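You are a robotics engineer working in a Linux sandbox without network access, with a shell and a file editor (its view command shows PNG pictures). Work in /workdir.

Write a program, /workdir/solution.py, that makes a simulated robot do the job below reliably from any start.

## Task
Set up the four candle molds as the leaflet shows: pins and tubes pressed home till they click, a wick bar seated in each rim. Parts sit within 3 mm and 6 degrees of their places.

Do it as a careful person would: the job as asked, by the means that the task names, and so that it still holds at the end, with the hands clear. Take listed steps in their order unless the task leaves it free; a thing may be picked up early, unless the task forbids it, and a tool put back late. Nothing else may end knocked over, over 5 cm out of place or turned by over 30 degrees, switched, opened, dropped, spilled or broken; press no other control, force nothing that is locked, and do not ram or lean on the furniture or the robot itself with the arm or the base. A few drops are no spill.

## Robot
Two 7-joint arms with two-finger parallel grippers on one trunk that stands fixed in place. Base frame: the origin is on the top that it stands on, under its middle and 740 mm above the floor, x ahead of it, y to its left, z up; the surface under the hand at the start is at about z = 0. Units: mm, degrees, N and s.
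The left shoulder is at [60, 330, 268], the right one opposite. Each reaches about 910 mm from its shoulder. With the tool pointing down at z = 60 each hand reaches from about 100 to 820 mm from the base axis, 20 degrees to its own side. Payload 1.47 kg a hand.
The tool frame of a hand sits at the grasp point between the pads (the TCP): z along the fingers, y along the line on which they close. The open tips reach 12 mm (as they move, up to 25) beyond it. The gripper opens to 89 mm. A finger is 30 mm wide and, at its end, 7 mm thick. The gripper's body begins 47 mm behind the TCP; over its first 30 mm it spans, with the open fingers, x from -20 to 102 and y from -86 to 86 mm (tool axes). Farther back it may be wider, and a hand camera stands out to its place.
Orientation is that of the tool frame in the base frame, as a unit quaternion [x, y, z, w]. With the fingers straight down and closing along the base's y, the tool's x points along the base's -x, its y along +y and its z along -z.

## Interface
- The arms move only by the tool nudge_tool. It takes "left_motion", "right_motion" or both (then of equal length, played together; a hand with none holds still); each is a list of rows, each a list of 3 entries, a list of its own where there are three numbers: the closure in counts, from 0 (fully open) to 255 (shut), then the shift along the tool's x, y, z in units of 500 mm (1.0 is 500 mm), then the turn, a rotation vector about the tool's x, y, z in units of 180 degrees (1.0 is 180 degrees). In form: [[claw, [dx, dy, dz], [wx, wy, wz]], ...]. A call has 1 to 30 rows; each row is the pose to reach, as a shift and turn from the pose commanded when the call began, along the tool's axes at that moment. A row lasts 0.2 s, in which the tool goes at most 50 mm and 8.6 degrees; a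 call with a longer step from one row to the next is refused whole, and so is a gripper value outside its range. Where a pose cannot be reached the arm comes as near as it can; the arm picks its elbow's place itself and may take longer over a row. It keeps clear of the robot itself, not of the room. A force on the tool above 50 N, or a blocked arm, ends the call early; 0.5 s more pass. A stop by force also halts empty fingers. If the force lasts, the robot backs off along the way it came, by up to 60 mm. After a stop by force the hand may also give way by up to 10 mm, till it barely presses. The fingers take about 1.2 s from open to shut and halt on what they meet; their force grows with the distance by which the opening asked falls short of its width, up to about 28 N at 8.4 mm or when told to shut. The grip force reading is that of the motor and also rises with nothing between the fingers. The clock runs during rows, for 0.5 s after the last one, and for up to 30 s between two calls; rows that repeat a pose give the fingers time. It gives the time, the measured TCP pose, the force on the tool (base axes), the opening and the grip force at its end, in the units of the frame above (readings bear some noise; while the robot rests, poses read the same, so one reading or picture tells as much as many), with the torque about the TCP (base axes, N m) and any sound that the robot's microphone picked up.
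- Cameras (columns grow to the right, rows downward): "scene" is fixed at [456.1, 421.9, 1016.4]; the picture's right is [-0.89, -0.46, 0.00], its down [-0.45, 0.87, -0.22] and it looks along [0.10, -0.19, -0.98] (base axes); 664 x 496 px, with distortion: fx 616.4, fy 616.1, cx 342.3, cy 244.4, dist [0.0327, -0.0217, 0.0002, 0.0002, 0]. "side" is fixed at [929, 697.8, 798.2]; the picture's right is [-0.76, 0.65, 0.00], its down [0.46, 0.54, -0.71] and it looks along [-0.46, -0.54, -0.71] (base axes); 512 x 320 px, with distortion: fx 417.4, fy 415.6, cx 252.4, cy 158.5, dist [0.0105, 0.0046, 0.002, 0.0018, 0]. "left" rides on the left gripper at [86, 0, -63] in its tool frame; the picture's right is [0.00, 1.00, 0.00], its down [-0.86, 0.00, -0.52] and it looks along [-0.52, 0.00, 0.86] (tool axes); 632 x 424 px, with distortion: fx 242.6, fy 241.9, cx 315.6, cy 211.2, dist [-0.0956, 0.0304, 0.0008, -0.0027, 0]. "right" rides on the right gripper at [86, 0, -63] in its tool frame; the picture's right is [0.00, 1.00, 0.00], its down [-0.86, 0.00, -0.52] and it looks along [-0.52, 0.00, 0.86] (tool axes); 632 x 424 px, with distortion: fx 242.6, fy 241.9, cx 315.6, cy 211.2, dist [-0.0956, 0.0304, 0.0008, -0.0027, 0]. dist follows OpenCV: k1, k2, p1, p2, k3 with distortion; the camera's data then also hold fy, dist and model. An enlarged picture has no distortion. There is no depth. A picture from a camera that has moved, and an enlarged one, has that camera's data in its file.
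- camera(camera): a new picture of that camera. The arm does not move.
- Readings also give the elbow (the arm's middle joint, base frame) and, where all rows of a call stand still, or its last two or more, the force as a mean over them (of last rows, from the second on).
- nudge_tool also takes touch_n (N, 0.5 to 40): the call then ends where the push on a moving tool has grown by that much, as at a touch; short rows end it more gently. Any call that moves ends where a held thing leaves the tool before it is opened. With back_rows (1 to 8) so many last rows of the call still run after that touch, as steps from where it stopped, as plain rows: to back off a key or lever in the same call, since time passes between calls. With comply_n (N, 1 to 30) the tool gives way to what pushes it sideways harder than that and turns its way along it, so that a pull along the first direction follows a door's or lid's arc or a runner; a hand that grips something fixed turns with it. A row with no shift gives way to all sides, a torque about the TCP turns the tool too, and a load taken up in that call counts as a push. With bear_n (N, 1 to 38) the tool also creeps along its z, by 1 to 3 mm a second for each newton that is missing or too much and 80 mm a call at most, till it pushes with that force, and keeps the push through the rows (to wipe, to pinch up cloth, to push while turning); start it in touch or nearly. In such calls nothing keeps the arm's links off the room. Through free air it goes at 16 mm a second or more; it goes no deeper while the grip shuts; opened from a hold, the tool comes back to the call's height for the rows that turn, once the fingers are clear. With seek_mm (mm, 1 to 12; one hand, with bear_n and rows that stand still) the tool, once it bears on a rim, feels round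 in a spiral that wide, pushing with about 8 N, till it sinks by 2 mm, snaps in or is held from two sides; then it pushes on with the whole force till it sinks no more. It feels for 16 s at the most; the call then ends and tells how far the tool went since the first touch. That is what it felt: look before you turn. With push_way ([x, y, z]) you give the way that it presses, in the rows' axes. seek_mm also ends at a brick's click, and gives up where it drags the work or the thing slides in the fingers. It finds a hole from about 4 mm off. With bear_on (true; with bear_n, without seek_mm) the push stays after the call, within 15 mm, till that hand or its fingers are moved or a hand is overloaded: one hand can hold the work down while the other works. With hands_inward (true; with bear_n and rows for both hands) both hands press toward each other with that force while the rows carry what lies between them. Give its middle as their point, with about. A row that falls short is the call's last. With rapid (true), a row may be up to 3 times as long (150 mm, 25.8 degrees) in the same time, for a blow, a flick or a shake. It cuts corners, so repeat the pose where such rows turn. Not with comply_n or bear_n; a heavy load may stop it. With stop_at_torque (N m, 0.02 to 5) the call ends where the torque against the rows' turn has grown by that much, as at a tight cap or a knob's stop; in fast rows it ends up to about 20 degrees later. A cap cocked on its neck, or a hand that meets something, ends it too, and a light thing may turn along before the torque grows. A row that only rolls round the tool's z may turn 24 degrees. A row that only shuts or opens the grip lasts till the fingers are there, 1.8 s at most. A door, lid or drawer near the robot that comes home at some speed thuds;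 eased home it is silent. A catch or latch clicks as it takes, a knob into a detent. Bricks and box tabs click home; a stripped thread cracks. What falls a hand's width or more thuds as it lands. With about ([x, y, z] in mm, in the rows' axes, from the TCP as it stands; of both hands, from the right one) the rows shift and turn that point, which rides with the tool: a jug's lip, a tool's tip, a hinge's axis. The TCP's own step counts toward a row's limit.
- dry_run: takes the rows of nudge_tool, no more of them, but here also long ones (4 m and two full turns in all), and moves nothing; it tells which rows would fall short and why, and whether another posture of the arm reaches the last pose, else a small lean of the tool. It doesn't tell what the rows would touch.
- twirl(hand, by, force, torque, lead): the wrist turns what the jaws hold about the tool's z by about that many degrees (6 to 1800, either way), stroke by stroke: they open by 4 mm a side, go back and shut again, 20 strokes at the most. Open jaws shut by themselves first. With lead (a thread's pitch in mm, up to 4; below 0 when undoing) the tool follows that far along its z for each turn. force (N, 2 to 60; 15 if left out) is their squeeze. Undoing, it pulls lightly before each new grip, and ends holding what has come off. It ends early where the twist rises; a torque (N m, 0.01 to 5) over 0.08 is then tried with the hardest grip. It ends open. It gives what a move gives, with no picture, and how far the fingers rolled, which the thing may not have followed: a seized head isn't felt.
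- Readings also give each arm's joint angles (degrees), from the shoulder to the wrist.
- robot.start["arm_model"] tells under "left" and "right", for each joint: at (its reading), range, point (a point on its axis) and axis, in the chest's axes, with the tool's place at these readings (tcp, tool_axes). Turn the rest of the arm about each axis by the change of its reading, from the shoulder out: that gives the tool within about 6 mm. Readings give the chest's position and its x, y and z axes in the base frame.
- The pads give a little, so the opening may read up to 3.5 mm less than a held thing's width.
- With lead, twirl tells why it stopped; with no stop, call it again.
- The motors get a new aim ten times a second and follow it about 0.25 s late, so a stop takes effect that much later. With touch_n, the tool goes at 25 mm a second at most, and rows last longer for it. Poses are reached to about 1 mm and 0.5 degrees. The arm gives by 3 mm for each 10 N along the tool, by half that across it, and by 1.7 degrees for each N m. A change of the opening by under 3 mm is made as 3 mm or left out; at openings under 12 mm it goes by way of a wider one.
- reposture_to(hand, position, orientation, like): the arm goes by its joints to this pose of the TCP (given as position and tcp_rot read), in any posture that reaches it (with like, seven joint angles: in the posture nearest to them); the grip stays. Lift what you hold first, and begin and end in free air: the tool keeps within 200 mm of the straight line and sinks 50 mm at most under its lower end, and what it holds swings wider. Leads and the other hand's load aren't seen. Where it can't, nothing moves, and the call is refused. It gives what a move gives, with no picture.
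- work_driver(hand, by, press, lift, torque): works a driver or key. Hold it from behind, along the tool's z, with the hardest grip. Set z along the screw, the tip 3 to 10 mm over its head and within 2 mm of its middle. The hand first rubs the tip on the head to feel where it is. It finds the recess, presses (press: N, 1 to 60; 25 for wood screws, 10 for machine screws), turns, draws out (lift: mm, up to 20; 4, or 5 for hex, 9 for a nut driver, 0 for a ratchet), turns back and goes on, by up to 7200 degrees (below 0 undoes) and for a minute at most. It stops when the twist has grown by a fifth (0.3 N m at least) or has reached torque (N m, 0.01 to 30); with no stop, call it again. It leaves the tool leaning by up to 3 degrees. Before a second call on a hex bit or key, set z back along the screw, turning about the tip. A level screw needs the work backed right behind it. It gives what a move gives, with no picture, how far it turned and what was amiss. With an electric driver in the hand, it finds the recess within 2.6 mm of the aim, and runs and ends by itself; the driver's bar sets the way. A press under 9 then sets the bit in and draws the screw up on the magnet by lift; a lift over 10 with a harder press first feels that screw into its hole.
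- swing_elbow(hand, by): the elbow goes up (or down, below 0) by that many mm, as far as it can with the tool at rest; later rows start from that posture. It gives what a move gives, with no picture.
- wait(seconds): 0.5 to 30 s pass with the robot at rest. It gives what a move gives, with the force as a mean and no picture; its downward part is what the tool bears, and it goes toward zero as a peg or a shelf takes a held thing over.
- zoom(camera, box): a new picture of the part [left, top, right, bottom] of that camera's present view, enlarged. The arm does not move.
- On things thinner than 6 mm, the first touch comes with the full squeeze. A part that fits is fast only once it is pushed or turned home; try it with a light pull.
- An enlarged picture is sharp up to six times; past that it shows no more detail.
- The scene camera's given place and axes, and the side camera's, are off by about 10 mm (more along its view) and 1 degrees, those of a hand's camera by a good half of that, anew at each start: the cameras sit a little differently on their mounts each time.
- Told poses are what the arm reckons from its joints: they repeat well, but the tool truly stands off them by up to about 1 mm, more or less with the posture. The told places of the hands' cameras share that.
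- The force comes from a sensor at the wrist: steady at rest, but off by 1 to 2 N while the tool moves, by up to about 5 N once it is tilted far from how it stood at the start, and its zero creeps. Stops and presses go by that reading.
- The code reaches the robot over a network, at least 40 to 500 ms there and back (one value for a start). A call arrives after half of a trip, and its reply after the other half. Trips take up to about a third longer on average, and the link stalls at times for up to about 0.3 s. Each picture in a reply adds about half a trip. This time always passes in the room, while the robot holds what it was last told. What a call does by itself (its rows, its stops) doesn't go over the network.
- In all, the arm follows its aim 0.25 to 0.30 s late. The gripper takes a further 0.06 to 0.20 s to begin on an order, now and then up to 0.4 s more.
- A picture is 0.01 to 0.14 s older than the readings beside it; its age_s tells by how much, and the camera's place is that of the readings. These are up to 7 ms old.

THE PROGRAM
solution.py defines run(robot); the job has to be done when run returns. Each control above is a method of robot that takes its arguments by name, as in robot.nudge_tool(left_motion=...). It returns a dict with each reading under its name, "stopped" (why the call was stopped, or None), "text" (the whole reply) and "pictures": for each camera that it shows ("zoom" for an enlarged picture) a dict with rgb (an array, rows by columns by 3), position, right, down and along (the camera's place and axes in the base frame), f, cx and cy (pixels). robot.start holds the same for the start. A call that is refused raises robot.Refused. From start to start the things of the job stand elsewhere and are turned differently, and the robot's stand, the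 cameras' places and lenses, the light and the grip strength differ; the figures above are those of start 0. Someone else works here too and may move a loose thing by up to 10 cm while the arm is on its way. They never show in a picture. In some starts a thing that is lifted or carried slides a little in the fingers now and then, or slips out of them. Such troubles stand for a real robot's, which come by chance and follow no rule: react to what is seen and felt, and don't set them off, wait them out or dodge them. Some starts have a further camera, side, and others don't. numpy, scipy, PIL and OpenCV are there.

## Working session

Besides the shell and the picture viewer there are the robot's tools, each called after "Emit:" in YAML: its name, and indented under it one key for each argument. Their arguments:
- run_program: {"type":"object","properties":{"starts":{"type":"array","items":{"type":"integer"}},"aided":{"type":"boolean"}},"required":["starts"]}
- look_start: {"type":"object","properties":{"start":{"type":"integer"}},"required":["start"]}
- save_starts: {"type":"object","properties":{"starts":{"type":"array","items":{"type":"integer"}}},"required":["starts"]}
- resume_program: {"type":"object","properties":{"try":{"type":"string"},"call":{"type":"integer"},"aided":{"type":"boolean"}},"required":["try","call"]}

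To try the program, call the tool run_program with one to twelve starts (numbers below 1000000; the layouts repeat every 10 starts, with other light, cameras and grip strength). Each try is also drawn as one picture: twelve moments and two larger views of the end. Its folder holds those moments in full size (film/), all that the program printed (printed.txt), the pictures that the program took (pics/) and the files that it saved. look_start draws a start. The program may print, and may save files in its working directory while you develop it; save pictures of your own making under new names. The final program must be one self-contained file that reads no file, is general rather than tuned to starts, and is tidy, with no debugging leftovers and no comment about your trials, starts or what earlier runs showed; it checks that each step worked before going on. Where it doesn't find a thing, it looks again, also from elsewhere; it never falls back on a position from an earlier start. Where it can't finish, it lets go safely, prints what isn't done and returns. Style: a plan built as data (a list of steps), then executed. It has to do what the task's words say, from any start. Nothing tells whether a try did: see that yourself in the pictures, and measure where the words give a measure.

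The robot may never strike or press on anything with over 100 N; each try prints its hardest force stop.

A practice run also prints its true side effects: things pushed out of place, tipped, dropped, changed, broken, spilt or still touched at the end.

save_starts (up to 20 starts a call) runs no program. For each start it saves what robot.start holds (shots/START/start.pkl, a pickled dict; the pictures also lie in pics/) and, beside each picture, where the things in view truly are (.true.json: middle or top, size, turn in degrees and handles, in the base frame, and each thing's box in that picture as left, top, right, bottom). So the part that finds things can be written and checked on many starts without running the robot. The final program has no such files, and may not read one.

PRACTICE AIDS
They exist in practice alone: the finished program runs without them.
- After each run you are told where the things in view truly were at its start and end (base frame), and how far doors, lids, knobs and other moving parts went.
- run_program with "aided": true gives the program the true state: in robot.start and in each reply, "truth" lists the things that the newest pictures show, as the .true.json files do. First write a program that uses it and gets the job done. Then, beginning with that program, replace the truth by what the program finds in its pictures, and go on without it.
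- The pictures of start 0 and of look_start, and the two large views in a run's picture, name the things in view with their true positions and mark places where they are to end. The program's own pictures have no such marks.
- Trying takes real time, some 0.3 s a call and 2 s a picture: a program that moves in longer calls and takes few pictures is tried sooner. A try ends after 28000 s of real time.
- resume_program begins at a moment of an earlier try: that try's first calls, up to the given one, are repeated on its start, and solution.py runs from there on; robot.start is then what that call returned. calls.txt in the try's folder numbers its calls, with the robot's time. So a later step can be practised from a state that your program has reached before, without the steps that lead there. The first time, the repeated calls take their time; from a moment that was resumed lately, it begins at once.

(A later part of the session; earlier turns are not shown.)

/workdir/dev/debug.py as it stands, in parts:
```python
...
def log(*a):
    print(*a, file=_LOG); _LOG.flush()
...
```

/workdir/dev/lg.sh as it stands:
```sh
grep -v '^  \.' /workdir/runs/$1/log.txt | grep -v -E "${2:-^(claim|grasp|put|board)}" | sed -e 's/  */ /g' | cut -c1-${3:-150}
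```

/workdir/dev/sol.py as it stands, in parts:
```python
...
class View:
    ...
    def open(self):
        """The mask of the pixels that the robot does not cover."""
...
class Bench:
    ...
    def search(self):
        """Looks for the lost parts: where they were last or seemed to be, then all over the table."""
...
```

Emit:
run_program:
  starts: [44,45,49,42,50,53]
  aided: true

```text
start 44: the program ran to its end; ended at 1292 s after 878 calls; force stops 0; side effects: none; picture: runs/028_start44/film.png
truly, at the start (base frame, mm): wick bar middle [538.0, -93.0, 12.0], turned 23.0 degrees; wick bar middle [325.0, -112.0, 15.0], turned 60.0 degrees; wick bar middle [578.0, -200.0, 15.0], turned 170.0 degrees; wick bar middle [180.0, -159.0, 15.0], turned -161.0 degrees; wick pin middle [320.0, -224.0, 66.0], turned 135.0 degrees; short mold tube middle [702.0, -414.0, 31.0], turned 50.0 degrees; wick pin middle [292.0, -196.0, 66.0], turned 135.0 degrees; tall mold tube middle [654.0, -306.0, 31.0], turned -158.0 degrees; wick pin middle [264.0, -167.0, 66.0], turned 135.0 degrees; tall mold tube middle [791.0, -337.0, 28.0], turned 144.0 degrees; wick pin middle [236.0, -139.0, 66.0], turned 135.0 degrees; short mold tube middle [727.0, -622.0, 31.0], turned 113.0 degrees; candle mold leaflet middle [294.0, -555.0, 133.0], turned 122.0 degrees; mold rack middle [496.0, -352.0, 22.0], turned 135.0 degrees; work board middle [532.0, -317.0, 17.0], turned 135.0 degrees
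truly, at the end (base frame, mm): wick bar middle [523.0, -380.0, 117.0], turned -45.0 degrees; wick bar middle [468.0, -324.0, 117.0], turned 135.0 degrees; wick bar middle [579.0, -435.0, 87.0], turned 135.0 degrees; wick bar middle [414.0, -269.0, 87.0], turned 135.0 degrees; wick pin middle [579.0, -435.0, 82.0], turned 143.0 degrees; short mold tube middle [579.0, -435.0, 54.0], turned -11.0 degrees; wick pin middle [524.0, -380.0, 82.0], turned 139.0 degrees; tall mold tube middle [524.0, -380.0, 69.0], turned -130.0 degrees; wick pin middle [469.0, -325.0, 82.0], turned 135.0 degrees; tall mold tube middle [469.0, -325.0, 69.0], turned -130.0 degrees; wick pin middle [414.0, -269.0, 82.0], turned 135.0 degrees; short mold tube middle [414.0, -269.0, 54.0], turned -86.0 degrees; candle mold leaflet middle [294.0, -555.0, 133.0], turned 122.0 degrees
All four molds are set up.

start 45: the program ran to its end; ended at 1088 s after 712 calls; force stops 0; side effects: none; picture: runs/028_start45/film.png
truly, at the start (base frame, mm): wick bar middle [605.0, -55.0, 15.0], turned -80.0 degrees; wick bar middle [283.0, -112.0, 15.0], turned -113.0 degrees; wick bar middle [591.0, -184.0, 15.0], turned 94.0 degrees; wick bar middle [451.0, 98.0, 9.0], turned 120.0 degrees; wick pin middle [427.0, -189.0, 66.0], turned 135.0 degrees; short mold tube middle [857.0, -451.0, 31.0], turned 155.0 degrees; wick pin middle [398.0, -160.0, 66.0], turned 135.0 degrees; tall mold tube middle [736.0, -551.0, 31.0], turned 179.0 degrees; wick pin middle [370.0, -132.0, 66.0], turned 135.0 degrees; tall mold tube middle [733.0, -229.0, 31.0], turned 78.0 degrees; wick pin middle [342.0, -104.0, 66.0], turned 135.0 degrees; short mold tube middle [915.0, -365.0,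 31.0], turned -169.0 degrees; candle mold leaflet middle [377.0, -446.0, 133.0], turned 132.0 degrees; mold rack middle [602.0, -317.0, 22.0], turned 135.0 degrees; work board middle [638.0, -282.0, 17.0], turned 135.0 degrees
truly, at the end (base frame, mm): wick bar middle [630.0, -344.0, 117.0], turned -45.0 degrees; wick bar middle [574.0, -289.0, 117.0], turned -45.0 degrees; wick bar middle [684.0, -399.0, 87.0], turned 135.0 degrees; wick bar middle [519.0, -233.0, 87.0], turned 135.0 degrees; wick pin middle [685.0, -400.0, 82.0], turned 113.0 degrees; short mold tube middle [685.0, -400.0, 54.0], turned -110.0 degrees; wick pin middle [630.0, -344.0, 82.0], turned 135.0 degrees; tall mold tube middle [630.0, -344.0, 69.0], turned -5.0 degrees; wick pin middle [575.0, -289.0, 82.0], turned 135.0 degrees; tall mold tube middle [575.0, -289.0, 69.0], turned -1.0 degrees; wick pin middle [520.0, -234.0, 82.0], turned 136.0 degrees; short mold tube middle [520.0, -234.0, 54.0], turned -131.0 degrees; candle mold leaflet middle [380.0, -450.0, 133.0], turned 133.0 degrees
All four molds are set up.

start 49: the program ran to its end; ended at 1700 s after 1000 calls; force stops 0; side effects: none; picture: runs/028_start49/film.png
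truly, at the start (base frame, mm): wick bar middle [570.0, 94.0, 7.0], turned -37.0 degrees; wick bar middle [346.0, -1.0, 15.0], turned -42.0 degrees; wick bar middle [517.0, -322.0, 11.0], turned 105.0 degrees; wick bar middle [585.0, -16.0, 15.0], turned -68.0 degrees; wick pin middle [391.0, -82.0, 66.0], turned 135.0 degrees; short mold tube middle [722.0, -190.0, 31.0], turned 24.0 degrees; wick pin middle [363.0, -54.0, 66.0], turned 135.0 degrees; tall mold tube middle [604.0, -399.0, 30.0], turned -41.0 degrees; wick pin middle [334.0, -26.0, 66.0], turned 135.0 degrees; tall mold tube middle [837.0, -229.0, 31.0], turned 77.0 degrees; wick pin middle [306.0, 2.0, 66.0], turned 135.0 degrees; short mold tube middle [931.0, -398.0, 29.0], turned 61.0 degrees; candle mold leaflet middle [453.0, -483.0, 133.0], turned 133.0 degrees; mold rack middle [567.0, -211.0, 22.0], turned 135.0 degrees; work board middle [602.0, -175.0, 17.0], turned 135.0 degrees
truly, at the end (base frame, mm): wick bar middle [485.0, -128.0, 87.0], turned -45.0 degrees; wick bar middle [539.0, -183.0, 117.0], turned -45.0 degrees; wick bar middle [650.0, -293.0, 87.0], turned 135.0 degrees; wick bar middle [595.0, -238.0, 117.0], turned -44.0 degrees; wick pin middle [650.0, -294.0, 82.0], turned 136.0 degrees; short mold tube middle [650.0, -294.0, 54.0], turned 16.0 degrees; wick pin middle [594.0, -238.0, 82.0], turned 133.0 degrees; tall mold tube middle [594.0, -238.0, 69.0], turned 133.0 degrees; wick pin middle [539.0, -183.0, 82.0], turned 142.0 degrees; tall mold tube middle [539.0, -183.0, 69.0], turned 126.0 degrees; wick pin middle [484.0, -128.0, 82.0], turned 136.0 degrees; short mold tube middle [484.0, -128.0, 54.0], turned -67.0 degrees; candle mold leaflet middle [453.0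, -483.0, 133.0], turned 133.0 degrees
All four molds are set up.

start 42: the program ran to its end; ended at 1497 s after 1004 calls; force stops 0; side effects: none; picture: runs/028_start42/film.png
truly, at the start (base frame, mm): wick bar middle [520.0, -88.0, 14.0], turned -122.0 degrees; wick bar middle [315.0, 96.0, 9.0], turned 66.0 degrees; wick bar middle [544.0, -284.0, 15.0], turned 155.0 degrees; wick bar middle [330.0, -15.0, 15.0], turned -20.0 degrees; wick pin middle [285.0, -188.0, 66.0], turned 135.0 degrees; short mold tube middle [573.0, -495.0, 31.0], turned -42.0 degrees; wick pin middle [257.0, -160.0, 66.0], turned 135.0 degrees; tall mold tube middle [648.0, -419.0, 31.0], turned 35.0 degrees; wick pin middle [229.0, -132.0, 66.0], turned 135.0 degrees; tall mold tube middle [766.0, -371.0, 31.0], turned -110.0 degrees; wick pin middle [200.0, -104.0, 66.0], turned 135.0 degrees; short mold tube middle [864.0, -472.0, 28.0], turned -127.0 degrees; mold rack middle [461.0, -317.0, 22.0], turned 135.0 degrees; work board middle [496.0, -281.0, 17.0], turned 135.0 degrees; candle mold leaflet middle [277.0, -524.0, 133.0], turned 144.0 degrees
truly, at the end (base frame, mm): wick bar middle [487.0, -344.0, 117.0], turned -45.0 degrees; wick bar middle [377.0, -235.0, 87.0], turned -45.0 degrees; wick bar middle [544.0, -399.0, 87.0], turned 135.0 degrees; wick bar middle [433.0, -289.0, 117.0], turned -44.0 degrees; wick pin middle [544.0, -399.0, 82.0], turned 138.0 degrees; short mold tube middle [544.0, -399.0, 54.0], turned -21.0 degrees; wick pin middle [488.0, -344.0, 82.0], turned 139.0 degrees; tall mold tube middle [488.0, -344.0, 69.0], turned 2.0 degrees; wick pin middle [433.0, -290.0, 82.0], turned 140.0 degrees; tall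 mold tube middle [433.0, -290.0, 69.0], turned -113.0 degrees; wick pin middle [377.0, -235.0, 82.0], turned 138.0 degrees; short mold tube middle [377.0, -235.0, 54.0], turned -175.0 degrees; candle mold leaflet middle [277.0, -524.0, 133.0], turned 144.0 degrees
All four molds are set up.

start 50: the program ran to its end; ended at 1115 s after 721 calls; force stops 0; side effects: none; picture: runs/028_start50/film.png
truly, at the start (base frame, mm): wick bar middle [351.0, 257.0, 15.0], turned 41.0 degrees; wick bar middle [247.0, 325.0, 15.0], turned 56.0 degrees; wick bar middle [410.0, 373.0, 9.0], turned -16.0 degrees; wick bar middle [283.0, 155.0, 15.0], turned -154.0 degrees; wick pin middle [335.0, 118.0, 66.0], turned -180.0 degrees; short mold tube middle [487.0, 287.0, 31.0], turned 107.0 degrees; wick pin middle [295.0, 118.0, 66.0], turned -180.0 degrees; tall mold tube middle [833.0, 58.0, 31.0], turned -90.0 degrees; wick pin middle [255.0, 118.0, 66.0], turned -180.0 degrees; tall mold tube middle [825.0, 187.0, 31.0], turned 20.0 degrees; wick pin middle [215.0, 118.0, 66.0], turned -180.0 degrees; short mold tube middle [708.0, 258.0, 31.0], turned -167.0 degrees; candle mold leaflet middle [544.0, -103.0, 133.0], turned -174.0 degrees; mold rack middle [550.0, 152.0, 22.0], turned -180.0 degrees; work board middle [550.0, 202.0, 17.0], turned -180.0 degrees
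truly, at the end (base frame, mm): wick bar middle [666.0, 152.0, 87.0], turned 0.0 degrees; wick bar middle [433.0, 152.0, 87.0], turned 0.0 degrees; wick bar middle [589.0, 152.0, 117.0], turned -180.0 degrees; wick bar middle [511.0, 152.0, 117.0], turned -180.0 degrees; wick pin middle [667.0, 152.0, 82.0], turned -172.0 degrees; short mold tube middle [667.0, 152.0, 54.0], turned 70.0 degrees; wick pin middle [589.0, 152.0, 82.0], turned -176.0 degrees; tall mold tube middle [589.0, 152.0, 69.0], turned -51.0 degrees; wick pin middle [511.0, 152.0, 82.0], turned -175.0 degrees; tall mold tube middle [511.0, 152.0, 69.0], turned 1.0 degrees; wick pin middle [433.0, 152.0, 82.0], turned 170.0 degrees; short mold tube middle [433.0, 152.0, 54.0], turned -85.0 degrees
All four molds are set up.

start 53: the program ran to its end; ended at 1419 s after 877 calls; force stops 0; side effects: mould tube3 on the floor; picture: runs/028_start53/film.png
truly, at the start (base frame, mm): wick bar middle [433.0, -262.0, 15.0], turned 133.0 degrees; wick bar middle [385.0, -98.0, 15.0], turned 132.0 degrees; wick bar middle [344.0, -196.0, 15.0], turned 157.0 degrees; wick bar middle [641.0, -151.0, 15.0], turned -88.0 degrees; wick pin middle [391.0, -153.0, 66.0], turned 135.0 degrees; short mold tube middle [816.0, -424.0, 31.0], turned -35.0 degrees; wick pin middle [363.0, -125.0, 66.0], turned 135.0 degrees; tall mold tube middle [919.0, -318.0, 28.0], turned -70.0 degrees; wick pin middle [335.0, -97.0, 66.0], turned 135.0 degrees; tall mold tube middle [718.0, -551.0, 31.0], turned 178.0 degrees; wick pin middle [306.0, -68.0, 66.0], turned 135.0 degrees; short mold tube middle [832.0, -265.0, 31.0], turned 149.0 degrees; candle mold leaflet middle [408.0, -528.0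, 133.0], turned 146.0 degrees; work board middle [602.0, -246.0, 17.0], turned 135.0 degrees; mold rack middle [567.0, -282.0, 22.0], turned 135.0 degrees
truly, at the end (base frame, mm): wick bar middle [434.0, -262.0, 15.0], turned 133.0 degrees; wick bar middle [386.0, -98.0, 15.0], turned 132.0 degrees; wick bar middle [345.0, -196.0, 15.0], turned 157.0 degrees; wick bar middle [641.0, -151.0, 15.0], turned -88.0 degrees; wick pin middle [650.0, -364.0, 82.0], turned -123.0 degrees; short mold tube middle [650.0, -364.0, 54.0], turned -50.0 degrees; wick pin middle [540.0, -254.0, 82.0], turned 70.0 degrees; tall mold tube middle [595.0, -309.0, 69.0], turned -105.0 degrees; wick pin middle [595.0, -309.0, 82.0], turned 134.0 degrees; tall mold tube middle [540.0, -254.0, 69.0], turned -131.0 degrees; wick pin middle [484.0, -199.0, 82.0], turned 136.0 degrees; short mold tube middle [1442.0, -130.0, -716.0], turned -63.0 degrees; candle mold leaflet middle [408.0, -528.0, 133.0], turned 146.0 degrees
Stopped because no place to look from. Not done: press short tube 2 home; seat wick bar 1; seat wick bar 2; seat wick bar 3; seat wick bar 4; check the finished molds.
```

```bash
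cd /workdir/dev; for r in 44 45 49 42 50 53; do echo "== $r"; grep -E 'SETBACK|gripped|real' ../runs/028_start$r/log.txt | sed -e 's/  */ /g' | cut -c1-130; done
```

```text
== 44
gripped press 0 [ 2.4 -1.7 0.7 0. -0.6 0.1]
!!! SETBACK the wick pin does not stand in its place
gripped press 0 [ 1.4 -0.6 0.7 0.1 0.5 0.1]
gripped press 0 [ 1.8 -1.3 1.1 0. 0.2 -0.3]
gripped press 1 [ 0.7 -0.6 -0.1 0.1 0.3 -0.2]
gripped press 1 [ 0.5 -0.3 -0.5 -0. -0. -0.4]
real 1573 cpu 96 calls 878 shots 93
== 45
gripped press 0 [ 1.6 -0.8 0.8 0.1 -0.4 -0.2]
gripped press 0 [ 2.2 -0.7 0.9 -0.3 -0.3 0. ]
gripped press 1 [ 1.6 -0.9 0. -0. 0.7 -0.1]
gripped press 0 [ 1.5 -0.2 1.2 -0.3 0. 0.1]
real 1406 cpu 99 calls 712 shots 73
== 49
gripped press 0 [ 1.5 0.1 2.3 -0.1 0.1 0.3]
gripped press 1 [ 0.6 -0.3 0.6 0. 0.3 -0.2]
gripped press 1 [ 1.1 0.5 0.2 -0.4 -0.2 -0.1]
gripped press 1 [ 1.1 1.1 0.2 -0. -0.1 0.3]
real 1898 cpu 131 calls 1000 shots 113
== 42
gripped press 1 [ 2. 1.1 -0.7 0.2 0.2 0.1]
gripped press 1 [ 2. 2.7 -0.2 -0. -0.4 -0. ]
gripped press 1 [ 0.2 0.6 -0.2 -0.2 0.2 -0.2]
!!! SETBACK the wick pin does not go into its place
gripped press 1 [-0.2 0.5 2.8 -0.1 -0. -0. ]
!!! SETBACK the wick bar is not where it was
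real 1790 cpu 103 calls 1004 shots 96
== 50
gripped press 0 [ 1.5 0. 1.1 0.1 -0. -0.4]
gripped press 0 [ 2. 0.6 1.1 0.2 0.3 -0.2]
gripped press 1 [ 1.2 -0.6 -0.2 0.4 0.3 0. ]
gripped press 0 [-0.2 -0.2 0.8 -0.3 0.3 -0. ]
real 1407 cpu 88 calls 721 shots 73
== 53
!!! SETBACK the part slipped out of the fingers
!!! SETBACK the part slipped out of the fingers
!!! SETBACK the fingers did not get round the wick pin
!!! SETBACK the fingers did not get round the wick pin
!!! SETBACK the wick pin does not go into its place
gripped press 1 [ 0.3 2.6 -0.1 -0.6 -0.3 -0.4]
gripped press 0 [ 2.3 -0.4 1.2 -0.1 -0.2 -0. ]
gripped press 0 [ 1.9 0.7 2.4 0.3 -0. -0.1]
!!! SETBACK the wick pin does not stand in its place
!!! SETBACK the wick pin is not where it was
gripped press 0 [ 1.7 -0.7 1.7 -0.3 -0.1 -0.1]
!!! SETBACK the wick pin is not where it was
!!! SETBACK the wick pin is not where it was
gripped press 0 [ 2.2 0.9 0.5 0.1 -0.4 0.1]
gripped press 0 [ 2. 1.7 -0.5 0.4 -0.6 0.1]
gripped press 0 [ 3.5 4.7 0.6 -0. -0.3 -0.2]
gripped press 0 [ 1.3 0.1 1.4 -0.2 0.2 0.1]
!!! SETBACK the part slipped out of the fingers
!!! SETBACK the short tube is not where it was
!!! SETBACK no short tube is left
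!!! SETBACK no place to look from
!!! SETBACK no place to look from
!!! SETBACK no place to look from
!!! SETBACK no place to look from
!!! SETBACK no place to look from
real 1737 cpu 119 calls 877 shots 78
```

```bash
cd /workdir/dev; sh lg.sh 028_start53 '^(board|mold|touch|tip|  bear|check)' 165 | awk '/STEP fill ..short tube/{n++} n>=2' | head -70
```

```text
=== STEP fill ['short tube', (0, 3)] 1 call 757
claim short tube [ 682.5 -350.3 50.3] y134.9 t91.0 T[816.0, -424.0, 32.0] y-35.0 t90 0.57
grasp short tube [ 682.5 -350.3 50.3] y134.9 t91.0 T[816.0, -424.0, 32.0] y-35.0 t90 cost 2.9 tilt 19 open 70 (43, 49) False [-9. 58. 3. 46. 9. 91. 37.]
!!! SETBACK the short tube is not where it was
=== STEP fill ['short tube', (0, 3)] 2 call 771
claim tall tube [ 586.9 -525.9 51.3] y146.5 t88.9 T[595.0, -309.0, 69.0] y-105.0 t0 0.51
grasp short tube [ 814.9 -425. 32.1] y54.9 t89.7 T[816.0, -424.0, 32.0] y-35.0 t90 cost 0.0 tilt 52 open 70 (43, 49) False [ -13. 63. -15. 56. 73. 68. -108.]
locate short tube [ 818. -426. 32.5] y54.4 t88.0 T[816.0, -424.0, 32.0] y-35.0 t90 0.71 moved [ 3.1 -0.9 0.3]
grasp short tube [ 818. -426. 32.5] y54.4 t88.0 T[816.0, -424.0, 32.0] y-35.0 t90 cost 0.0 tilt 54 open 70 (43, 49) False [ -16. 63. -9. 56. 70. 65. -108.]
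put [ 574. -147.4 8. ] cost 2.1 [ 28. 64. -9. 42. -3. 110. -19.]
in hand [[-0.3 0.8 -0.7]
 [-0.3 -2.4 0.2]] 0.82
down at 1.5
locate short tube [ 575. -146.7 39.8] y-95.9 t0.1 T[573.0, -146.0, 38.0] y-51.0 t0 0.72 moved [0.7 0.8 0.3]
grasp short tube [ 575. -146.7 39.8] y-95.9 t0.1 T[573.0, -146.0, 38.0] y-51.0 t0 cost 0.0 tilt 0 open 68 (43, 49) True [ 23. 20. -4. 107. 2. 53. 93.]
locate short tube [ 572.5 -148.2 41.2] y-74.6 t0.2 T[573.0, -146.0, 38.0] y-51.0 t0 0.85 moved [-2.5 -1.5 1.4]
grasp short tube [ 572.5 -148.2 41.2] y-74.6 t0.2 T[573.0, -146.0, 38.0] y-51.0 t0 cost 0.0 tilt 0 open 68 (43, 49) True [ 23. 19. -3. 107. 2. 53. 93.]
fill short tube 0 [ 9. -5. 7. 121. 1. 64. 91.]
in hand [[ 0.4 0.9 0.6]
 [ 0.4 0.1 -0. ]] 0.82
lowered 0 0 2.5 above floor 0.3 torque [-0.07, 0.02, 0.0]
fill short tube 3 [-4. 24. 1. 84. -1. 73. 72.]
in hand [[ 0. -0. 0.1]
 [ 0.2 0.3 -0. ]] 0.79
lowered 0 0 9.6 above floor 7.4 torque [-0.11, -0.01, 0.01]
lowered 1 0 9.8 above floor 7.6 torque [-0.08, 0.08, 0.0]
lowered -1 0 11.0 above floor 8.8 torque [-0.08, 0.02, 0.0]
lowered 0 1 4.1 above floor 1.9 torque [-0.05, 0.03, 0.01]
FILLED short tube [ 650.1 -364.5 54. ] y84.3 t0.0 T[649.0, -355.0, 191.0] y-50.0 t1
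=== STEP fill ['short tube', (0, 3)] 0 call 874
!!! SETBACK no short tube is left
=== STEP fill ['short tube', (0, 3)] 1 call 874
!!! SETBACK no place to look from
=== STEP fill ['short tube', (0, 3)] 2 call 875
!!! SETBACK no place to look from
=== STEP fill ['short tube', (0, 3)] 3 call 875
!!! SETBACK no place to look from
=== STEP fill ['short tube', (0, 3)] 4 call 875
!!! SETBACK no place to look from
=== STEP fill ['short tube', (0, 3)] 5 call 875
!!! SETBACK no place to look from
real 1737 cpu 119 calls 877 shots 78
```

```bash
cd /workdir/dev; sh lg.sh 028_start53 '^(board|  bear|check)' 175 | awk '/STEP fill ..wick pin/{n++} n>=1 && /STEP fill ..tall/{exit} n>=1' | head -130
```

```text
=== STEP fill ['wick pin', (3, 2, 1, 0)] 0 call 55
grasp wick pin [ 391.6 -153.4 65.4] y32.9 t1.2 T[391.0, -153.0, 66.0] y135.0 t1 cost 0 tilt 1 open 24 (2.5, 6) True [ 19. -13. 9. 140. 2. 54. -109.]
locate wick pin [ 392. -152.9 65.4] y46.7 t1.4 T[391.0, -153.0, 66.0] y135.0 t1 0.82 moved [ 0.4 0.6 -0. ]
grasp wick pin [ 392. -152.9 65.4] y46.7 t1.4 T[391.0, -153.0, 66.0] y135.0 t1 cost 0 tilt 1 open 24 (2.5, 6) True [ 14. -13. 14. 140. 3. 54. -109.]
fill wick pin 3 [ -3. 26. 0. 92. -0. 62. -138.]
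!!! SETBACK the part slipped out of the fingers
=== STEP fill ['wick pin', (3, 2, 1, 0)] 1 call 66
claim wick pin [ 551.7 -166.6 11.8] y-23.1 t90.7 T[551.0, -165.0, 10.0] y-114.0 t90 0.77
grasp wick pin [ 551.7 -166.6 11.8] y-23.1 t90.7 T[551.0, -165.0, 10.0] y-114.0 t90 cost 0.1 tilt 1 open 18 (2.5, 6) True [ 21. 24. -6. 109. 4. 48. 37.]
locate wick pin [ 549.6 -166.2 13. ] y-24.8 t92.8 T[551.0, -165.0, 10.0] y-114.0 t90 0.8 moved [-2. 0.4 1.2]
grasp wick pin [ 549.6 -166.2 13. ] y-24.8 t92.8 T[551.0, -165.0, 10.0] y-114.0 t90 cost 0.1 tilt 3 open 18 (2.5, 6) True [ 20. 24. -5. 108. 5. 50. 37.]
fill wick pin 3 [ 48. 52. -31. 96. -65. 79. 139.]
!!! SETBACK the part slipped out of the fingers
=== STEP fill ['wick pin', (3, 2, 1, 0)] 2 call 95
claim wick pin [ 499.7 -500.9 55.4] y-41.3 t83.6 T[664.0, -425.0, 24.0] y-179.0 t104 0.39
claim wick pin [ 658.1 -408.5 39.3] y117.7 t65.7 T[664.0, -425.0, 24.0] y-179.0 t104 0.43
claim wick pin [ 662.6 -419.6 29.9] y-35.9 t67.4 T[664.0, -425.0, 24.0] y-179.0 t104 0.73
grasp wick pin [ 662.6 -419.6 29.9] y-35.9 t67.4 T[664.0, -425.0, 24.0] y-179.0 t104 cost -0.8 tilt 23 open 18 (2.5, 6) True [ 3. 27. -12. 108. -13. 26. 40.]
locate wick pin [ 658.1 -418. 30.3] y-42.8 t60.6 T[664.0, -425.0, 24.0] y-179.0 t104 0.47 moved [-4.5 1.6 0.4]
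grasp wick pin [ 658.1 -418. 30.3] y-42.8 t60.6 T[664.0, -425.0, 24.0] y-179.0 t104 cost -0.8 tilt 29 open 18 (2.5, 6) True [ 14. 26. -22. 113. -24. 20. 60.]
!!! SETBACK the fingers did not get round the wick pin
=== STEP fill ['wick pin', (3, 2, 1, 0)] 3 call 131
claim wick pin [ 666.8 -431.3 37.7] y-56.1 t121.6 T[664.0, -425.0, 24.0] y-179.0 t104 0.6
grasp wick pin [ 666.8 -431.3 37.7] y-56.1 t121.6 T[664.0, -425.0, 24.0] y-179.0 t104 cost 2.0 tilt 32 open 18 (2.5, 6) True [-16. 66. -3. 34. 23. 106. 39.]
locate wick pin [ 667.1 -432.1 34.7] y-57.5 t119.5 T[664.0, -425.0, 24.0] y-179.0 t104 0.74 moved [ 0.3 -0.8 -3. ]
grasp wick pin [ 667.1 -432.1 34.7] y-57.5 t119.5 T[664.0, -425.0, 24.0] y-179.0 t104 cost 1.6 tilt 29 open 18 (2.5, 6) True [-13. 70. -20. 28. 36. 107. 37.]
!!! SETBACK the fingers did not get round the wick pin
=== STEP fill ['wick pin', (3, 2, 1, 0)] 4 call 152
claim wick pin [ 664.5 -425.9 30.8] y-56.5 t109.7 T[664.0, -425.0, 24.0] y-179.0 t104 0.7
grasp wick pin [ 664.5 -425.9 30.8] y-56.5 t109.7 T[664.0, -425.0, 24.0] y-179.0 t104 cost 0.0 tilt 20 open 18 (2.5, 6) True [-19. 58. 7. 49. 7. 88. 40.]
locate wick pin [ 663. -426.3 27.9] y-56.7 t105.7 T[664.0, -425.0, 24.0] y-179.0 t104 0.78 moved [-1.5 -0.5 -2.8]
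grasp wick pin [ 663. -426.3 27.9] y-56.7 t105.7 T[664.0, -425.0, 24.0] y-179.0 t104 cost 0.0 tilt 16 open 18 (2.5, 6) True [-18. 52. 4. 59. 7. 80. 40.]
fill wick pin 3 [ 30. 59. -11. 74. -67. 102. 133.]
lowered 0 0 12.6 above floor inf torque [-0.28, 0.01, -0.4]
lowered 1 0 12.6 above floor inf torque [-0.27, 0.02, -0.4]
lowered -1 0 8.1 above floor inf torque [-0.29, 0.0, -0.41]
lowered 0 1 12.3 above floor inf torque [-0.26, 0.02, -0.35]
lowered 0 -1 12.2 above floor inf torque [-0.24, -0.01, -0.36]
lowered 2 0 12.4 above floor inf torque [-0.27, 0.0, -0.37]
lowered -2 0 10.0 above floor inf torque [-0.31, 0.0, -0.39]
lowered 1 1 12.2 above floor inf torque [-0.29, 0.02, -0.41]
lowered -1 1 10.6 above floor inf torque [-0.26, -0.11, -0.41]
lowered 1 -1 12.3 above floor inf torque [-0.28, 0.01, -0.38]
lowered -1 -1 10.5 above floor inf torque [-0.26, 0.05, -0.39]
!!! SETBACK the wick pin does not go into its place
=== STEP fill ['wick pin', (3, 2, 1, 0)] 5 call 230
fill wick pin 3 [ 30. 59. -11. 74. -67. 102. 133.]
lowered 0 0 10.1 above floor inf torque [-0.29, 0.0, -0.38]
lowered 1 0 12.4 above floor inf torque [-0.31, 0.03, -0.34]
lowered -1 0 1.5 above floor inf torque [-0.34, -0.04, -0.35]
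gripped press 1 [ 0.3 2.6 -0.1 -0.6 -0.3 -0.4]
FILLED wick pin [ 649.8 -365.2 81.5] y84.3 t0.0 T[664.0, -425.0, 24.0] y-179.0 t104
=== STEP fill ['wick pin', (3, 2, 1, 0)] 0 call 252
grasp wick pin [ 363.4 -125.1 65.5] y41.5 t1.0 T[361.0, -127.0, 66.0] y135.0 t1 cost 0.0 tilt 1 open 24 (2.5, 6) True [ 27. -15. 7. 142. 2. 54. -103.]
locate wick pin [ 362.7 -127.1 65.5] y-139.7 t1.1 T[361.0, -127.0, 66.0] y135.0 t1 0.89 moved [-0.7 -2. -0. ]
grasp wick pin [ 362.7 -127.1 65.5] y-139.7 t1.1 T[361.0, -127.0, 66.0] y135.0 t1 cost 0.0 tilt 1 open 24 (2.5, 6) True [ 31. -17. 3. 145. 1. 51. -102.]
fill wick pin 2 [ 1. 16. 2. 107. -1. 57. -132.]
tip merit 1.0
tip 0.1 0.8
mold [-0. 0.2 0. ] 0.52
lowered 0 0 1.5 above floor inf torque [0.02, -0.05, 0.02]
gripped press 0 [ 2.3 -0.4 1.2 -0.1 -0.2 -0. ]
touch 0.1
grasp wick pin [ 594.7 -309.7 81.5] y84.3 t0.0 T[615.0, -329.0, 102.0] y135.0 t0 cost 0.0 tilt 0 open 24 (2.5, 6) True [ -0. 15. 3. 106. -1. 60. -132.]
locate wick pin [ 596.5 -313.7 81.7] y-97.2 t2.7 T[589.0, -306.0, 81.0] y132.0 t7 0.57 moved [ 1.8 -3.9 0.2]
grasp wick pin [ 596.5 -313.7 81.7] y-97.2 t2.7 T[589.0, -306.0, 81.0] y132.0 t7 cost 0.0 tilt 3 open 24 (2.5, 6) True [ -4. 15. 5. 106. 2. 59. -135.]
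fill wick pin 1 [ 10. 7. -1. 119. 0. 54. -126.]
tip merit 1.0
tip 1.3 0.2
mold [0.9 1.2 0. ] 0.5
lowered 0 0 2.7 above floor inf torque [0.03, 0.02, 0.01]
gripped press 0 [ 1.9 0.7 2.4 0.3 -0. -0.1]
!!! SETBACK the wick pin does not stand in its place
=== STEP fill ['wick pin', (3, 2, 1, 0)] 1 call 317
claim wick pin [ 433.8 -194.4 83.9] y-37.6 t118.4 T[535.0, -256.0, 83.0] y75.0 t6 0.54
grasp wick pin [ 433.8 -194.4 83.9] y-37.6 t118.4 T[535.0, -256.0, 83.0] y75.0 t6 cost -0.8 tilt 28 open 18 (2.5, 6) True [ -2. 12. 9. 117. 18. 72. 35.]
!!! SETBACK the wick pin is not where it was
=== STEP fill ['wick pin', (3, 2, 1, 0)] 2 call 340
claim wick pin [330.3 -89.3 77.9] y109.3 t109.2 T[333.0, -99.0, 66.0] y135.0 t1 0.78
grasp wick pin [335.2 -97.2 65.5] y37.7 t1.0 T[333.0, -99.0, 66.0] y135.0 t1 cost 0.0 tilt 1 open 24 (2.5, 6) True [ 19. -17. 20. 143. 7. 54. -101.]
locate wick pin [334.6 -98.5 65.4] y-135.9 t1.1 T[333.0, -99.0, 66.0] y135.0 t1 0.88 moved [-0.6 -1.4 -0. ]
grasp wick pin [334.6 -98.5 65.4] y-135.9 t1.1 T[333.0, -99.0, 66.0] y135.0 t1 cost 0.0 tilt 1 open 24 (2.5, 6) True [ 24. -19. 16. 146. 6. 52. -100.]
fill wick pin 2 [ -0. 16. 2. 107. -1. 57. -132.]
tip merit 1.0
tip 0.1 0.8
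mold [-0.2 0.3 -0. ] 0.51
lowered 0 0 1.8 above floor inf torque [0.07, -0.06, 0.01]
gripped press 0 [ 1.7 -0.7 1.7 -0.3 -0.1 -0.1]
touch 0.6
FILLED wick pin [ 594.5 -309.6 81.5] y84.3 t0.0 T[615.0, -330.0, 103.0] y135.0 t1
=== STEP fill ['wick pin', (3, 2, 1, 0)] 0 call 384
grasp wick pin [330.3 -89.3 77.9] y109.3 t109.2 T[305.0, -70.0, 66.0] y135.0 t1 cost 1.6 tilt 19 open 18 (2.5, 6) True [ -7. -15. 55. 139. -6. 59. -60.]
!!! SETBACK the wick pin is not where it was
=== STEP fill ['wick pin', (3, 2, 1, 0)] 1 call 389
claim wick pin [ 319. -103.9 21. ] y134.8 t87.8 T[305.0, -70.0, 66.0] y135.0 t1 0.44
claim wick pin [ 655.5 -421.3 24. ] y95.3 t69.7 T[650.0, -364.0, 82.0] y-123.0 t0 0.94
grasp wick pin [ 655.5 -421.3 24. ] y95.3 t69.7 T[650.0, -364.0, 82.0] y-123.0 t0 cost 0.2 tilt 20 open 18 (2.5, 6) True [ -15. 36. 2. 86. 20. 66. -118.]
!!! SETBACK the wick pin is not where it was
=== STEP fill ['wick pin', (3, 2, 1, 0)] 2 call 413
claim wick pin [ 534.8 -257.4 82.1] y-160.3 t6.1 T[535.0, -257.0, 83.0] y76.0 t6 0.78
grasp wick pin [ 534.8 -257.4 82.1] y-160.3 t6.1 T[535.0, -257.0, 83.0] y76.0 t6 cost 0.0 tilt 6 open 24 (2.5, 6) True [ 17. -0. -9. 126. 2. 48. -8.]
locate wick pin [ 535.1 -258.4 82.1] y-148.7 t6.1 T[535.0, -257.0, 83.0] y76.0 t6 0.88 moved [ 0.2 -1. -0. ]
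grasp wick pin [ 535.1 -258.4 82.1] y-148.7 t6.1 T[535.0, -257.0, 83.0] y76.0 t6 cost 0.0 tilt 6 open 24 (2.5, 6) True [ -4. -0. 11. 126. 3. 49. -9.]
fill wick pin 1 [ 8. 7. 1. 119. 0. 54. -6.]
tip merit 1.0
tip -0.8 -0.1
mold [ 0.7 -1.2 0. ] 0.73
lowered 0 0 1.0 above floor inf torque [0.18, 0.04, 0.01]
gripped press 0 [ 2.2 0.9 0.5 0.1 -0.4 0.1]
touch -0.1
grasp wick pin [ 540.4 -255.9 81.5] y84.3 t0.0 T[512.0, -261.0, 104.0] y79.0 t0 cost 0.0 tilt 0 open 24 (2.5, 6) True [ 8. 6. 1. 117. -0. 57. -6.]
locate wick pin [ 537.5 -250.4 81.6] y98.9 t5.7 T[538.0, -248.0, 83.0] y82.0 t6 0.8 moved [-2.9 5.5 0.1]
grasp wick pin [ 537.5 -250.4 81.6] y98.9 t5.7 T[538.0, -248.0, 83.0] y82.0 t6 cost 0.0 tilt 6 open 24 (2.5, 6) True [ 8. 6. 5. 118. -7. 57. -13.]
locate wick pin [ 537.6 -250.9 81.5] y97.4 t6.0 T[538.0, -248.0, 83.0] y82.0 t6 0.87 moved [ 0. -0.5 -0. ]
grasp wick pin [ 537.6 -250.9 81.5] y97.4 t6.0 T[538.0, -248.0, 83.0] y82.0 t6 cost 0.0 tilt 6 open 24 (2.5, 6) True [ 10. 6. 3. 117. -7. 58. -13.]
fill wick pin 0 [ -1. -1. 18. 129. 0. 52. -13.]
tip merit 1.0
tip 0.8 0.2
mold [ 0.9 -1. -0. ] 0.71
lowered 0 0 -0.5 above floor inf torque [0.07, 0.02, 0.0]
gripped press 0 [ 2. 1.7 -0.5 0.4 -0.6 0.1]
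touch -0.0
grasp wick pin [ 485.6 -200.4 81.5] y84.3 t0.0 T[462.0, -213.0, 105.0] y80.0 t1 cost 0.0 tilt 0 open 24 (2.5, 6) True [ -1. -2. 17. 126. 1. 56. -14.]
locate wick pin [ 489.7 -202.9 81.4] y-39.4 t5.9 T[490.0, -200.0, 81.0] y54.0 t7 0.68 moved [ 4.1 -2.5 -0.1]
grasp wick pin [ 489.7 -202.9 81.4] y-39.4 t5.9 T[490.0, -200.0, 81.0] y54.0 t7 cost 0.0 tilt 6 open 24 (2.5, 6) True [ -3. 2. 17. 122. 5. 60. -18.]
fill wick pin 1 [ 9. 7. 0. 119. -0. 54. -21.]
tip merit 1.0
tip -2.0 0.1
mold [ 1. -1.2 -0. ] 0.68
lowered 0 0 7.6 above floor inf torque [0.08, 0.06, 0.01]
```

```bash
cd /workdir/dev; grep -n 'slipped' ../runs/028_start53/log.txt; for n in $(grep -n 'slipped' ../runs/028_start53/log.txt | cut -d: -f1); do sed -n "$((n-12)),$((n+1))p" ../runs/028_start53/log.txt | sed -e 's/  */ /g' | cut -c1-200; echo; done
```

```text
78:!!! SETBACK the part slipped out of the fingers
111:!!! SETBACK the part slipped out of the fingers
945:!!! SETBACK the part slipped out of the fingers
 . 57 repos r [392.1, -153.1, 170.4] F [0.1, 0.3, 0.0] w 88.9 dq 3 [ 19 -13 9 140 2 54 -109]
 . 58 nudge r [392.3, -153.2, 170.4] F [0.0, 0.2, -0.1] w 24.6
 . 60 zoom {'camera': 'right', 'box': [231, 148, 415, 271]} shot 10
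locate wick pin [ 392. -152.9 65.4] y46.7 t1.4 T[391.0, -153.0, 66.0] y135.0 t1 0.82 moved [ 0.4 0.6 -0. ]
grasp wick pin [ 392. -152.9 65.4] y46.7 t1.4 T[391.0, -153.0, 66.0] y135.0 t1 cost 0 tilt 1 open 24 (2.5, 6) True [ 14. -13. 14. 140. 3. 54. -109.]
 . 61 nudge r [392.9, -152.1, 169.3] F [0.1, 0.1, -0.1] w 24.6
 . 62 nudge r 4 [392.8, -151.9, 123.0] F [0.0, 0.5, 0.0] w 24.6
 . 63 nudge r 3 [392.8, -151.9, 114.7] F [0.1, 0.3, -0.1] w 24.6
 . 64 nudge r [392.7, -152.1, 114.8] F [-0.4, -0.3, 0.1] w 3.5
 . 65 nudge r [392.7, -151.9, 170.3] F [0.1, 0.5, -0.1] w 3.5
fill wick pin 3 [ -3. 26. 0. 92. -0. 62. -138.]
 . 66 repos r [533.1, -217.8, 186.4] F [0.3, 0.4, 0.4] w 0.0 dq 2 [ 6 7 6 116 1 58 -123] stopped (right hand): the held thing left the tool; the commanded pose
!!! SETBACK the part slipped out of the fingers
=== STEP fill ['wick pin', (3, 2, 1, 0)] 1 call 66

 . 87 zoom {'camera': 'right', 'box': [199, 157, 445, 322]} shot 13
locate wick pin [ 549.6 -166.2 13. ] y-24.8 t92.8 T[551.0, -165.0, 10.0] y-114.0 t90 0.8 moved [-2. 0.4 1.2]
grasp wick pin [ 549.6 -166.2 13. ] y-24.8 t92.8 T[551.0, -165.0, 10.0] y-114.0 t90 cost 0.1 tilt 3 open 18 (2.5, 6) True [ 20. 24. -5. 108. 5. 50. 37.]
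 . 88 nudge r [579.9, -180.9, 92.7] F [0.3, 0.2, -0.1] w 17.9
 . 89 nudge r 4 [580.0, -180.3, 44.9] F [0.2, 0.2, -0.1] w 17.9
 . 90 nudge r 3 [579.2, -179.4, 35.1] F [-0.1, 0.1, 0.8] w 17.9 stopped in row 6 (right hand): the force on the tool changed by as muc
 . 91 nudge r [579.3, -179.4, 34.9] F [0.3, 0.3, 0.0] w 3.5
 . 92 nudge r [579.2, -179.6, 89.7] F [0.2, 0.1, -0.2] w 3.5
fill wick pin 3 [ 48. 52. -31. 96. -65. 79. 139.]
 . 93 repos r [573.5, -272.9, 117.3] F [0.4, 0.4, -1.5] w 3.5 dq 0 [ 31 28 -16 101 -23 68 74]
 . 94 repos r [604.8, -342.5, 146.4] F [1.9, 0.1, -1.9] w 3.5 dq 0 [ 43 38 -26 100 -49 75 110]
 . 95 repos r [640.6, -343.1, 148.1] F [2.8, -0.3, -1.4] w 0.0 dq 2 [ 48 52 -31 96 -65 79 139] stopped (right hand): the held thing left the tool; the commanded pose
!!! SETBACK the part slipped out of the fingers
=== STEP fill ['wick pin', (3, 2, 1, 0)] 2 call 95

 . 747 repos r [735.9, -248.7, 121.2] F [0.9, 0.5, 1.0] w 34.3 dq 1 [ -6 42 7 81 31 52 -19]
 . 748 repos r [781.0, -255.0, 106.3] F [1.1, -0.5, 1.4] w 34.3 dq 1 [-11 50 12 73 41 49 -60]
 . 749 repos r [822.8, -279.8, 95.1] F [1.6, -0.8, 1.7] w 34.3 dq 2 [ -16 59 17 65 50 46 -101]
 . 750 nudge r [822.7, -280.0, 94.9] F [1.7, -0.6, 1.8] w 69.4
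 . 752 zoom {'camera': 'right', 'box': [212, 211, 429, 357]} shot 66
locate short tube [ 838.3 -261. 31.7] y62.8 t85.6 T[837.0, -259.0, 30.0] y149.0 t104 0.48 moved [ 7.1 4.8 -0.6]
grasp short tube [ 838.3 -261. 31.7] y62.8 t85.6 T[837.0, -259.0, 30.0] y149.0 t104 cost 0.0 tilt 56 open 70 (43, 49) False [ -10. 65. 6. 55. 60. 57. -105.]
 . 753 nudge r [833.4, -270.5, 93.8] F [1.7, -0.6, 1.7] w 69.4
 . 754 nudge r 4 [833.3, -270.3, 46.8] F [2.0, -0.7, 1.9] w 69.4
 . 755 nudge r 3 [833.1, -270.8, 39.0] F [1.8, -0.7, 2.0] w 69.4
 . 756 nudge r [833.0, -270.9, 39.1] F [1.8, -0.8, 2.1] w 46.8
 . 757 nudge r [832.9, -270.8, 94.5] F [1.8, -0.6, 1.6] w 31.2 stopped in row 6 (right hand): the held thing left the tool; the comma
!!! SETBACK the part slipped out of the fingers
=== STEP fill ['short tube', (0, 3)] 1 call 757
```

```bash
cd /workdir/dev; python3 - <<'E'
import glob,re,collections
for f in sorted(glob.glob('../runs/028*/log.txt')):
    L=open(f).read().split('\n'); W=[]; g=None
    for i,l in enumerate(L):
        if l.startswith('grasp'): g=l
        if g and 'tube' in g and re.search(r'nudge . 3 ',l) and 'nudge' in L[i+1] and re.search(r'nudge . 4 ',L[i-1]):
            w=float(re.search(r' w (\S+)',L[i+1])[1]); w2=float(re.search(r' w (\S+)',L[i+2])[1]) if ' w ' in L[i+2] else 0
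            W.append((re.search(r'tilt (\d+)',g)[1],w,w2)); g=None
    print(f[8:19],W)
E
grep -n -B3 -A32 'gripped press 0 \[ 2.3 -0.4' ../runs/028_start53/log.txt | sed -e 's/  */ /g' | cut -c1-150
```

```text
028_start42 [('28', 46.8, 46.8), ('0', 46.8, 46.8), ('37', 46.8, 46.8), ('0', 46.8, 46.8), ('37', 46.5, 46.5), ('51', 46.8, 46.8), ('0', 46.8, 46.8), ('0', 46.8, 46.8), ('43', 46.8, 46.8), ('0', 46.8, 46.8), ('28', 46.8, 46.8), ('0', 46.8, 46.8), ('38', 46.8, 46.8), ('36', 46.8, 46.8), ('0', 46.8, 46.8), ('41', 46.8, 46.8), ('0', 46.8, 46.8)]
028_start44 [('50', 46.8, 46.8), ('0', 46.1, 46.1), ('37', 46.8, 46.8), ('0', 46.8, 46.8), ('37', 46.8, 46.8), ('49', 46.8, 46.8), ('0', 46.1, 46.1), ('50', 46.8, 46.8), ('0', 46.4, 46.4), ('38', 46.8, 46.8), ('53', 46.4, 46.4), ('0', 46.8, 46.8), ('52', 46.8, 46.8), ('0', 46.8, 46.8), ('38', 46.1, 46.1), ('28', 46.8, 46.8), ('1', 46.8, 46.8)]
028_start45 [('32', 59.7, 59.7), ('64', 59.7, 59.7), ('52', 46.7, 46.7), ('0', 46.7, 46.7), ('37', 46.7, 46.7), ('28', 46.7, 46.7), ('0', 46.7, 46.7), ('28', 46.7, 46.7), ('0', 46.7, 46.7), ('53', 46.7, 46.7), ('0', 46.4, 46.4), ('52', 46.7, 46.7), ('0', 45.5, 45.5)]
028_start49 [('26', 46.7, 46.7), ('0', 46.7, 46.7), ('38', 46.4, 46.4), ('28', 46.7, 46.7), ('0', 46.7, 46.7), ('19', 46.7, 46.7), ('1', 46.7, 46.7), ('38', 46.7, 46.7), ('49', 46.7, 46.7), ('0', 46.0, 46.0), ('52', 46.7, 46.7), ('0', 46.7, 46.7), ('38', 46.7, 46.7), ('52', 46.7, 46.7), ('0', 46.4, 46.4), ('40', 46.7, 46.7), ('0', 46.7, 46.7), ('37', 46.7, 46.7), ('36', 46.0, 46.0), ('0', 46.4, 46.4)]
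028_start50 [('56', 46.9, 46.9), ('0', 46.5, 46.5), ('38', 46.5, 46.5), ('36', 46.9, 46.9), ('0', 46.9, 46.9), ('53', 46.9, 46.9), ('0', 46.5, 46.5), ('52', 46.9, 46.9), ('0', 46.9, 46.9), ('52', 47.2, 47.2), ('0', 46.9, 46.9)]
028_start53 [('51', 46.8, 46.8), ('0', 46.0, 46.0), ('38', 46.8, 46.8), ('0', 46.0, 46.0), ('56', 46.8, 31.2), ('54', 46.8, 46.8), ('0', 46.0, 46.0)]
325- . 277 nudge r 3 [594.2, -309.3, 132.6] F [0.5, 0.4, 0.2] w 3.5 stopped in row 10 (right hand): the force on the tool changed by as mu
326-lowered 0 0 1.5 above floor inf torque [0.02, -0.05, 0.02]
327- . 278 nudge r 13 [596.4, -310.4, 132.3] F [-1.2, -0.2, 12.5] w 3.5
328:gripped press 0 [ 2.3 -0.4 1.2 -0.1 -0.2 -0. ]
329- . 279 nudge r [596.0, -310.7, 132.5] F [0.3, 0.1, -0.4] w 19.9
330- . 280 nudge r [593.7, -309.8, 164.1] F [0.0, 0.0, -0.5] w 19.9
331- . 281 nudge r [594.0, -309.7, 164.9] F [-0.2, 0.2, 1.9] w 0.0
332- . 282 nudge r [594.7, -310.3, 169.8] F [0.0, 0.1, -0.5] w 0.0 stopped in row 3 (right hand): the held thing left the tool; the comma
333- . 283 nudge r [594.5, -310.4, 170.8] F [0.0, 0.0, -0.4] w 0.0
334- . 284 nudge r [595.0, -309.7, 170.6] F [-0.1, 0.1, -0.4] w 0.0
335- . 285 nudge r 3 [595.0, -308.9, 164.9] F [0.0, 0.1, 0.6] w 0.0 stopped in row 6 (right hand): the force on the tool changed by as muc
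336-touch 0.1
337- . 286 nudge r [597.4, -308.1, 164.0] F [-0.6, 1.0, 11.8] w 0.0
338- bear 12 [ 2.7 1.6 -0.8] [-0.6 1. 11.8] 0.0 0
339- . 287 nudge r [598.3, -307.4, 163.0] F [-0.6, 1.1, 17.2] w 0.0
340- bear 17 [ 3.6 2.3 -1.8] [-0.6 1.1 17.2] 0.0 0
341- . 288 nudge r [599.1, -306.2, 162.7] F [-0.1, 0.8, 22.0] w 0.0
342- bear 22 [ 4.4 3.5 -2.1] [-0.1 0.8 22. ] 0.0 0
343- . 289 nudge r [598.9, -306.2, 162.3] F [0.1, -0.4, 25.3] w 0.0
344- bear 26 [ 4.2 3.5 -2.5] [ 0.1 -0.4 25.3] 0.0 0
345- . 290 nudge r [598.4, -305.9, 162.0] F [0.0, -1.7, 29.2] w 0.0
346- bear 30 [ 3.7 3.8 -2.8] [ 0. -1.7 29.2] 0.0 0
347- . 291 nudge r [598.6, -306.2, 161.7] F [1.0, -1.9, 33.7] w 0.0
348- bear 34 [ 3.9 3.5 -3.1] [ 1. -1.9 33.7] 0.0 0
349- . 292 nudge r [598.5, -306.8, 161.2] F [2.1, -3.2, 38.3] w 0.0
350- bear 38 [ 3.8 2.9 -3.6] [ 2.1 -3.2 38.3] 0.0 0
351- . 293 nudge r [593.3, -309.2, 161.9] F [1.3, -1.4, 2.4] w 0.0
352- . 294 nudge r [592.3, -308.3, 165.5] F [0.2, -0.1, -0.3] w 0.0
353- . 295 nudge r [591.8, -308.2, 185.3] F [0.1, -0.1, -0.3] w 0.0
354-grasp wick pin [ 594.7 -309.7 81.5] y84.3 t0.0 T[615.0, -329.0, 102.0] y135.0 t0 cost 0.0 tilt 0 open 24 (2.5, 6) True [ -0. 15. 3. 106. -1. 60. -
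355- . 296 repos r [594.4, -310.1, 185.7] F [0.0, 0.2, -0.5] w 0.0 dq 1 [ 0 15 3 106 -1 60 -132]
356- . 297 nudge r [594.5, -309.9, 186.0] F [0.1, 0.2, -0.3] w 24.2
357- . 299 zoom {'camera': 'right', 'box': [230, 149, 413, 272]} shot 29
358-locate wick pin [ 596.5 -313.7 81.7] y-97.2 t2.7 T[589.0, -306.0, 81.0] y132.0 t7 0.57 moved [ 1.8 -3.9 0.2]
359-grasp wick pin [ 596.5 -313.7 81.7] y-97.2 t2.7 T[589.0, -306.0, 81.0] y132.0 t7 cost 0.0 tilt 3 open 24 (2.5, 6) True [ -4. 15. 5. 106. 2. 59. -1
360- . 300 nudge r [596.1, -316.3, 186.0] F [0.0, 0.0, -0.3] w 24.2
```

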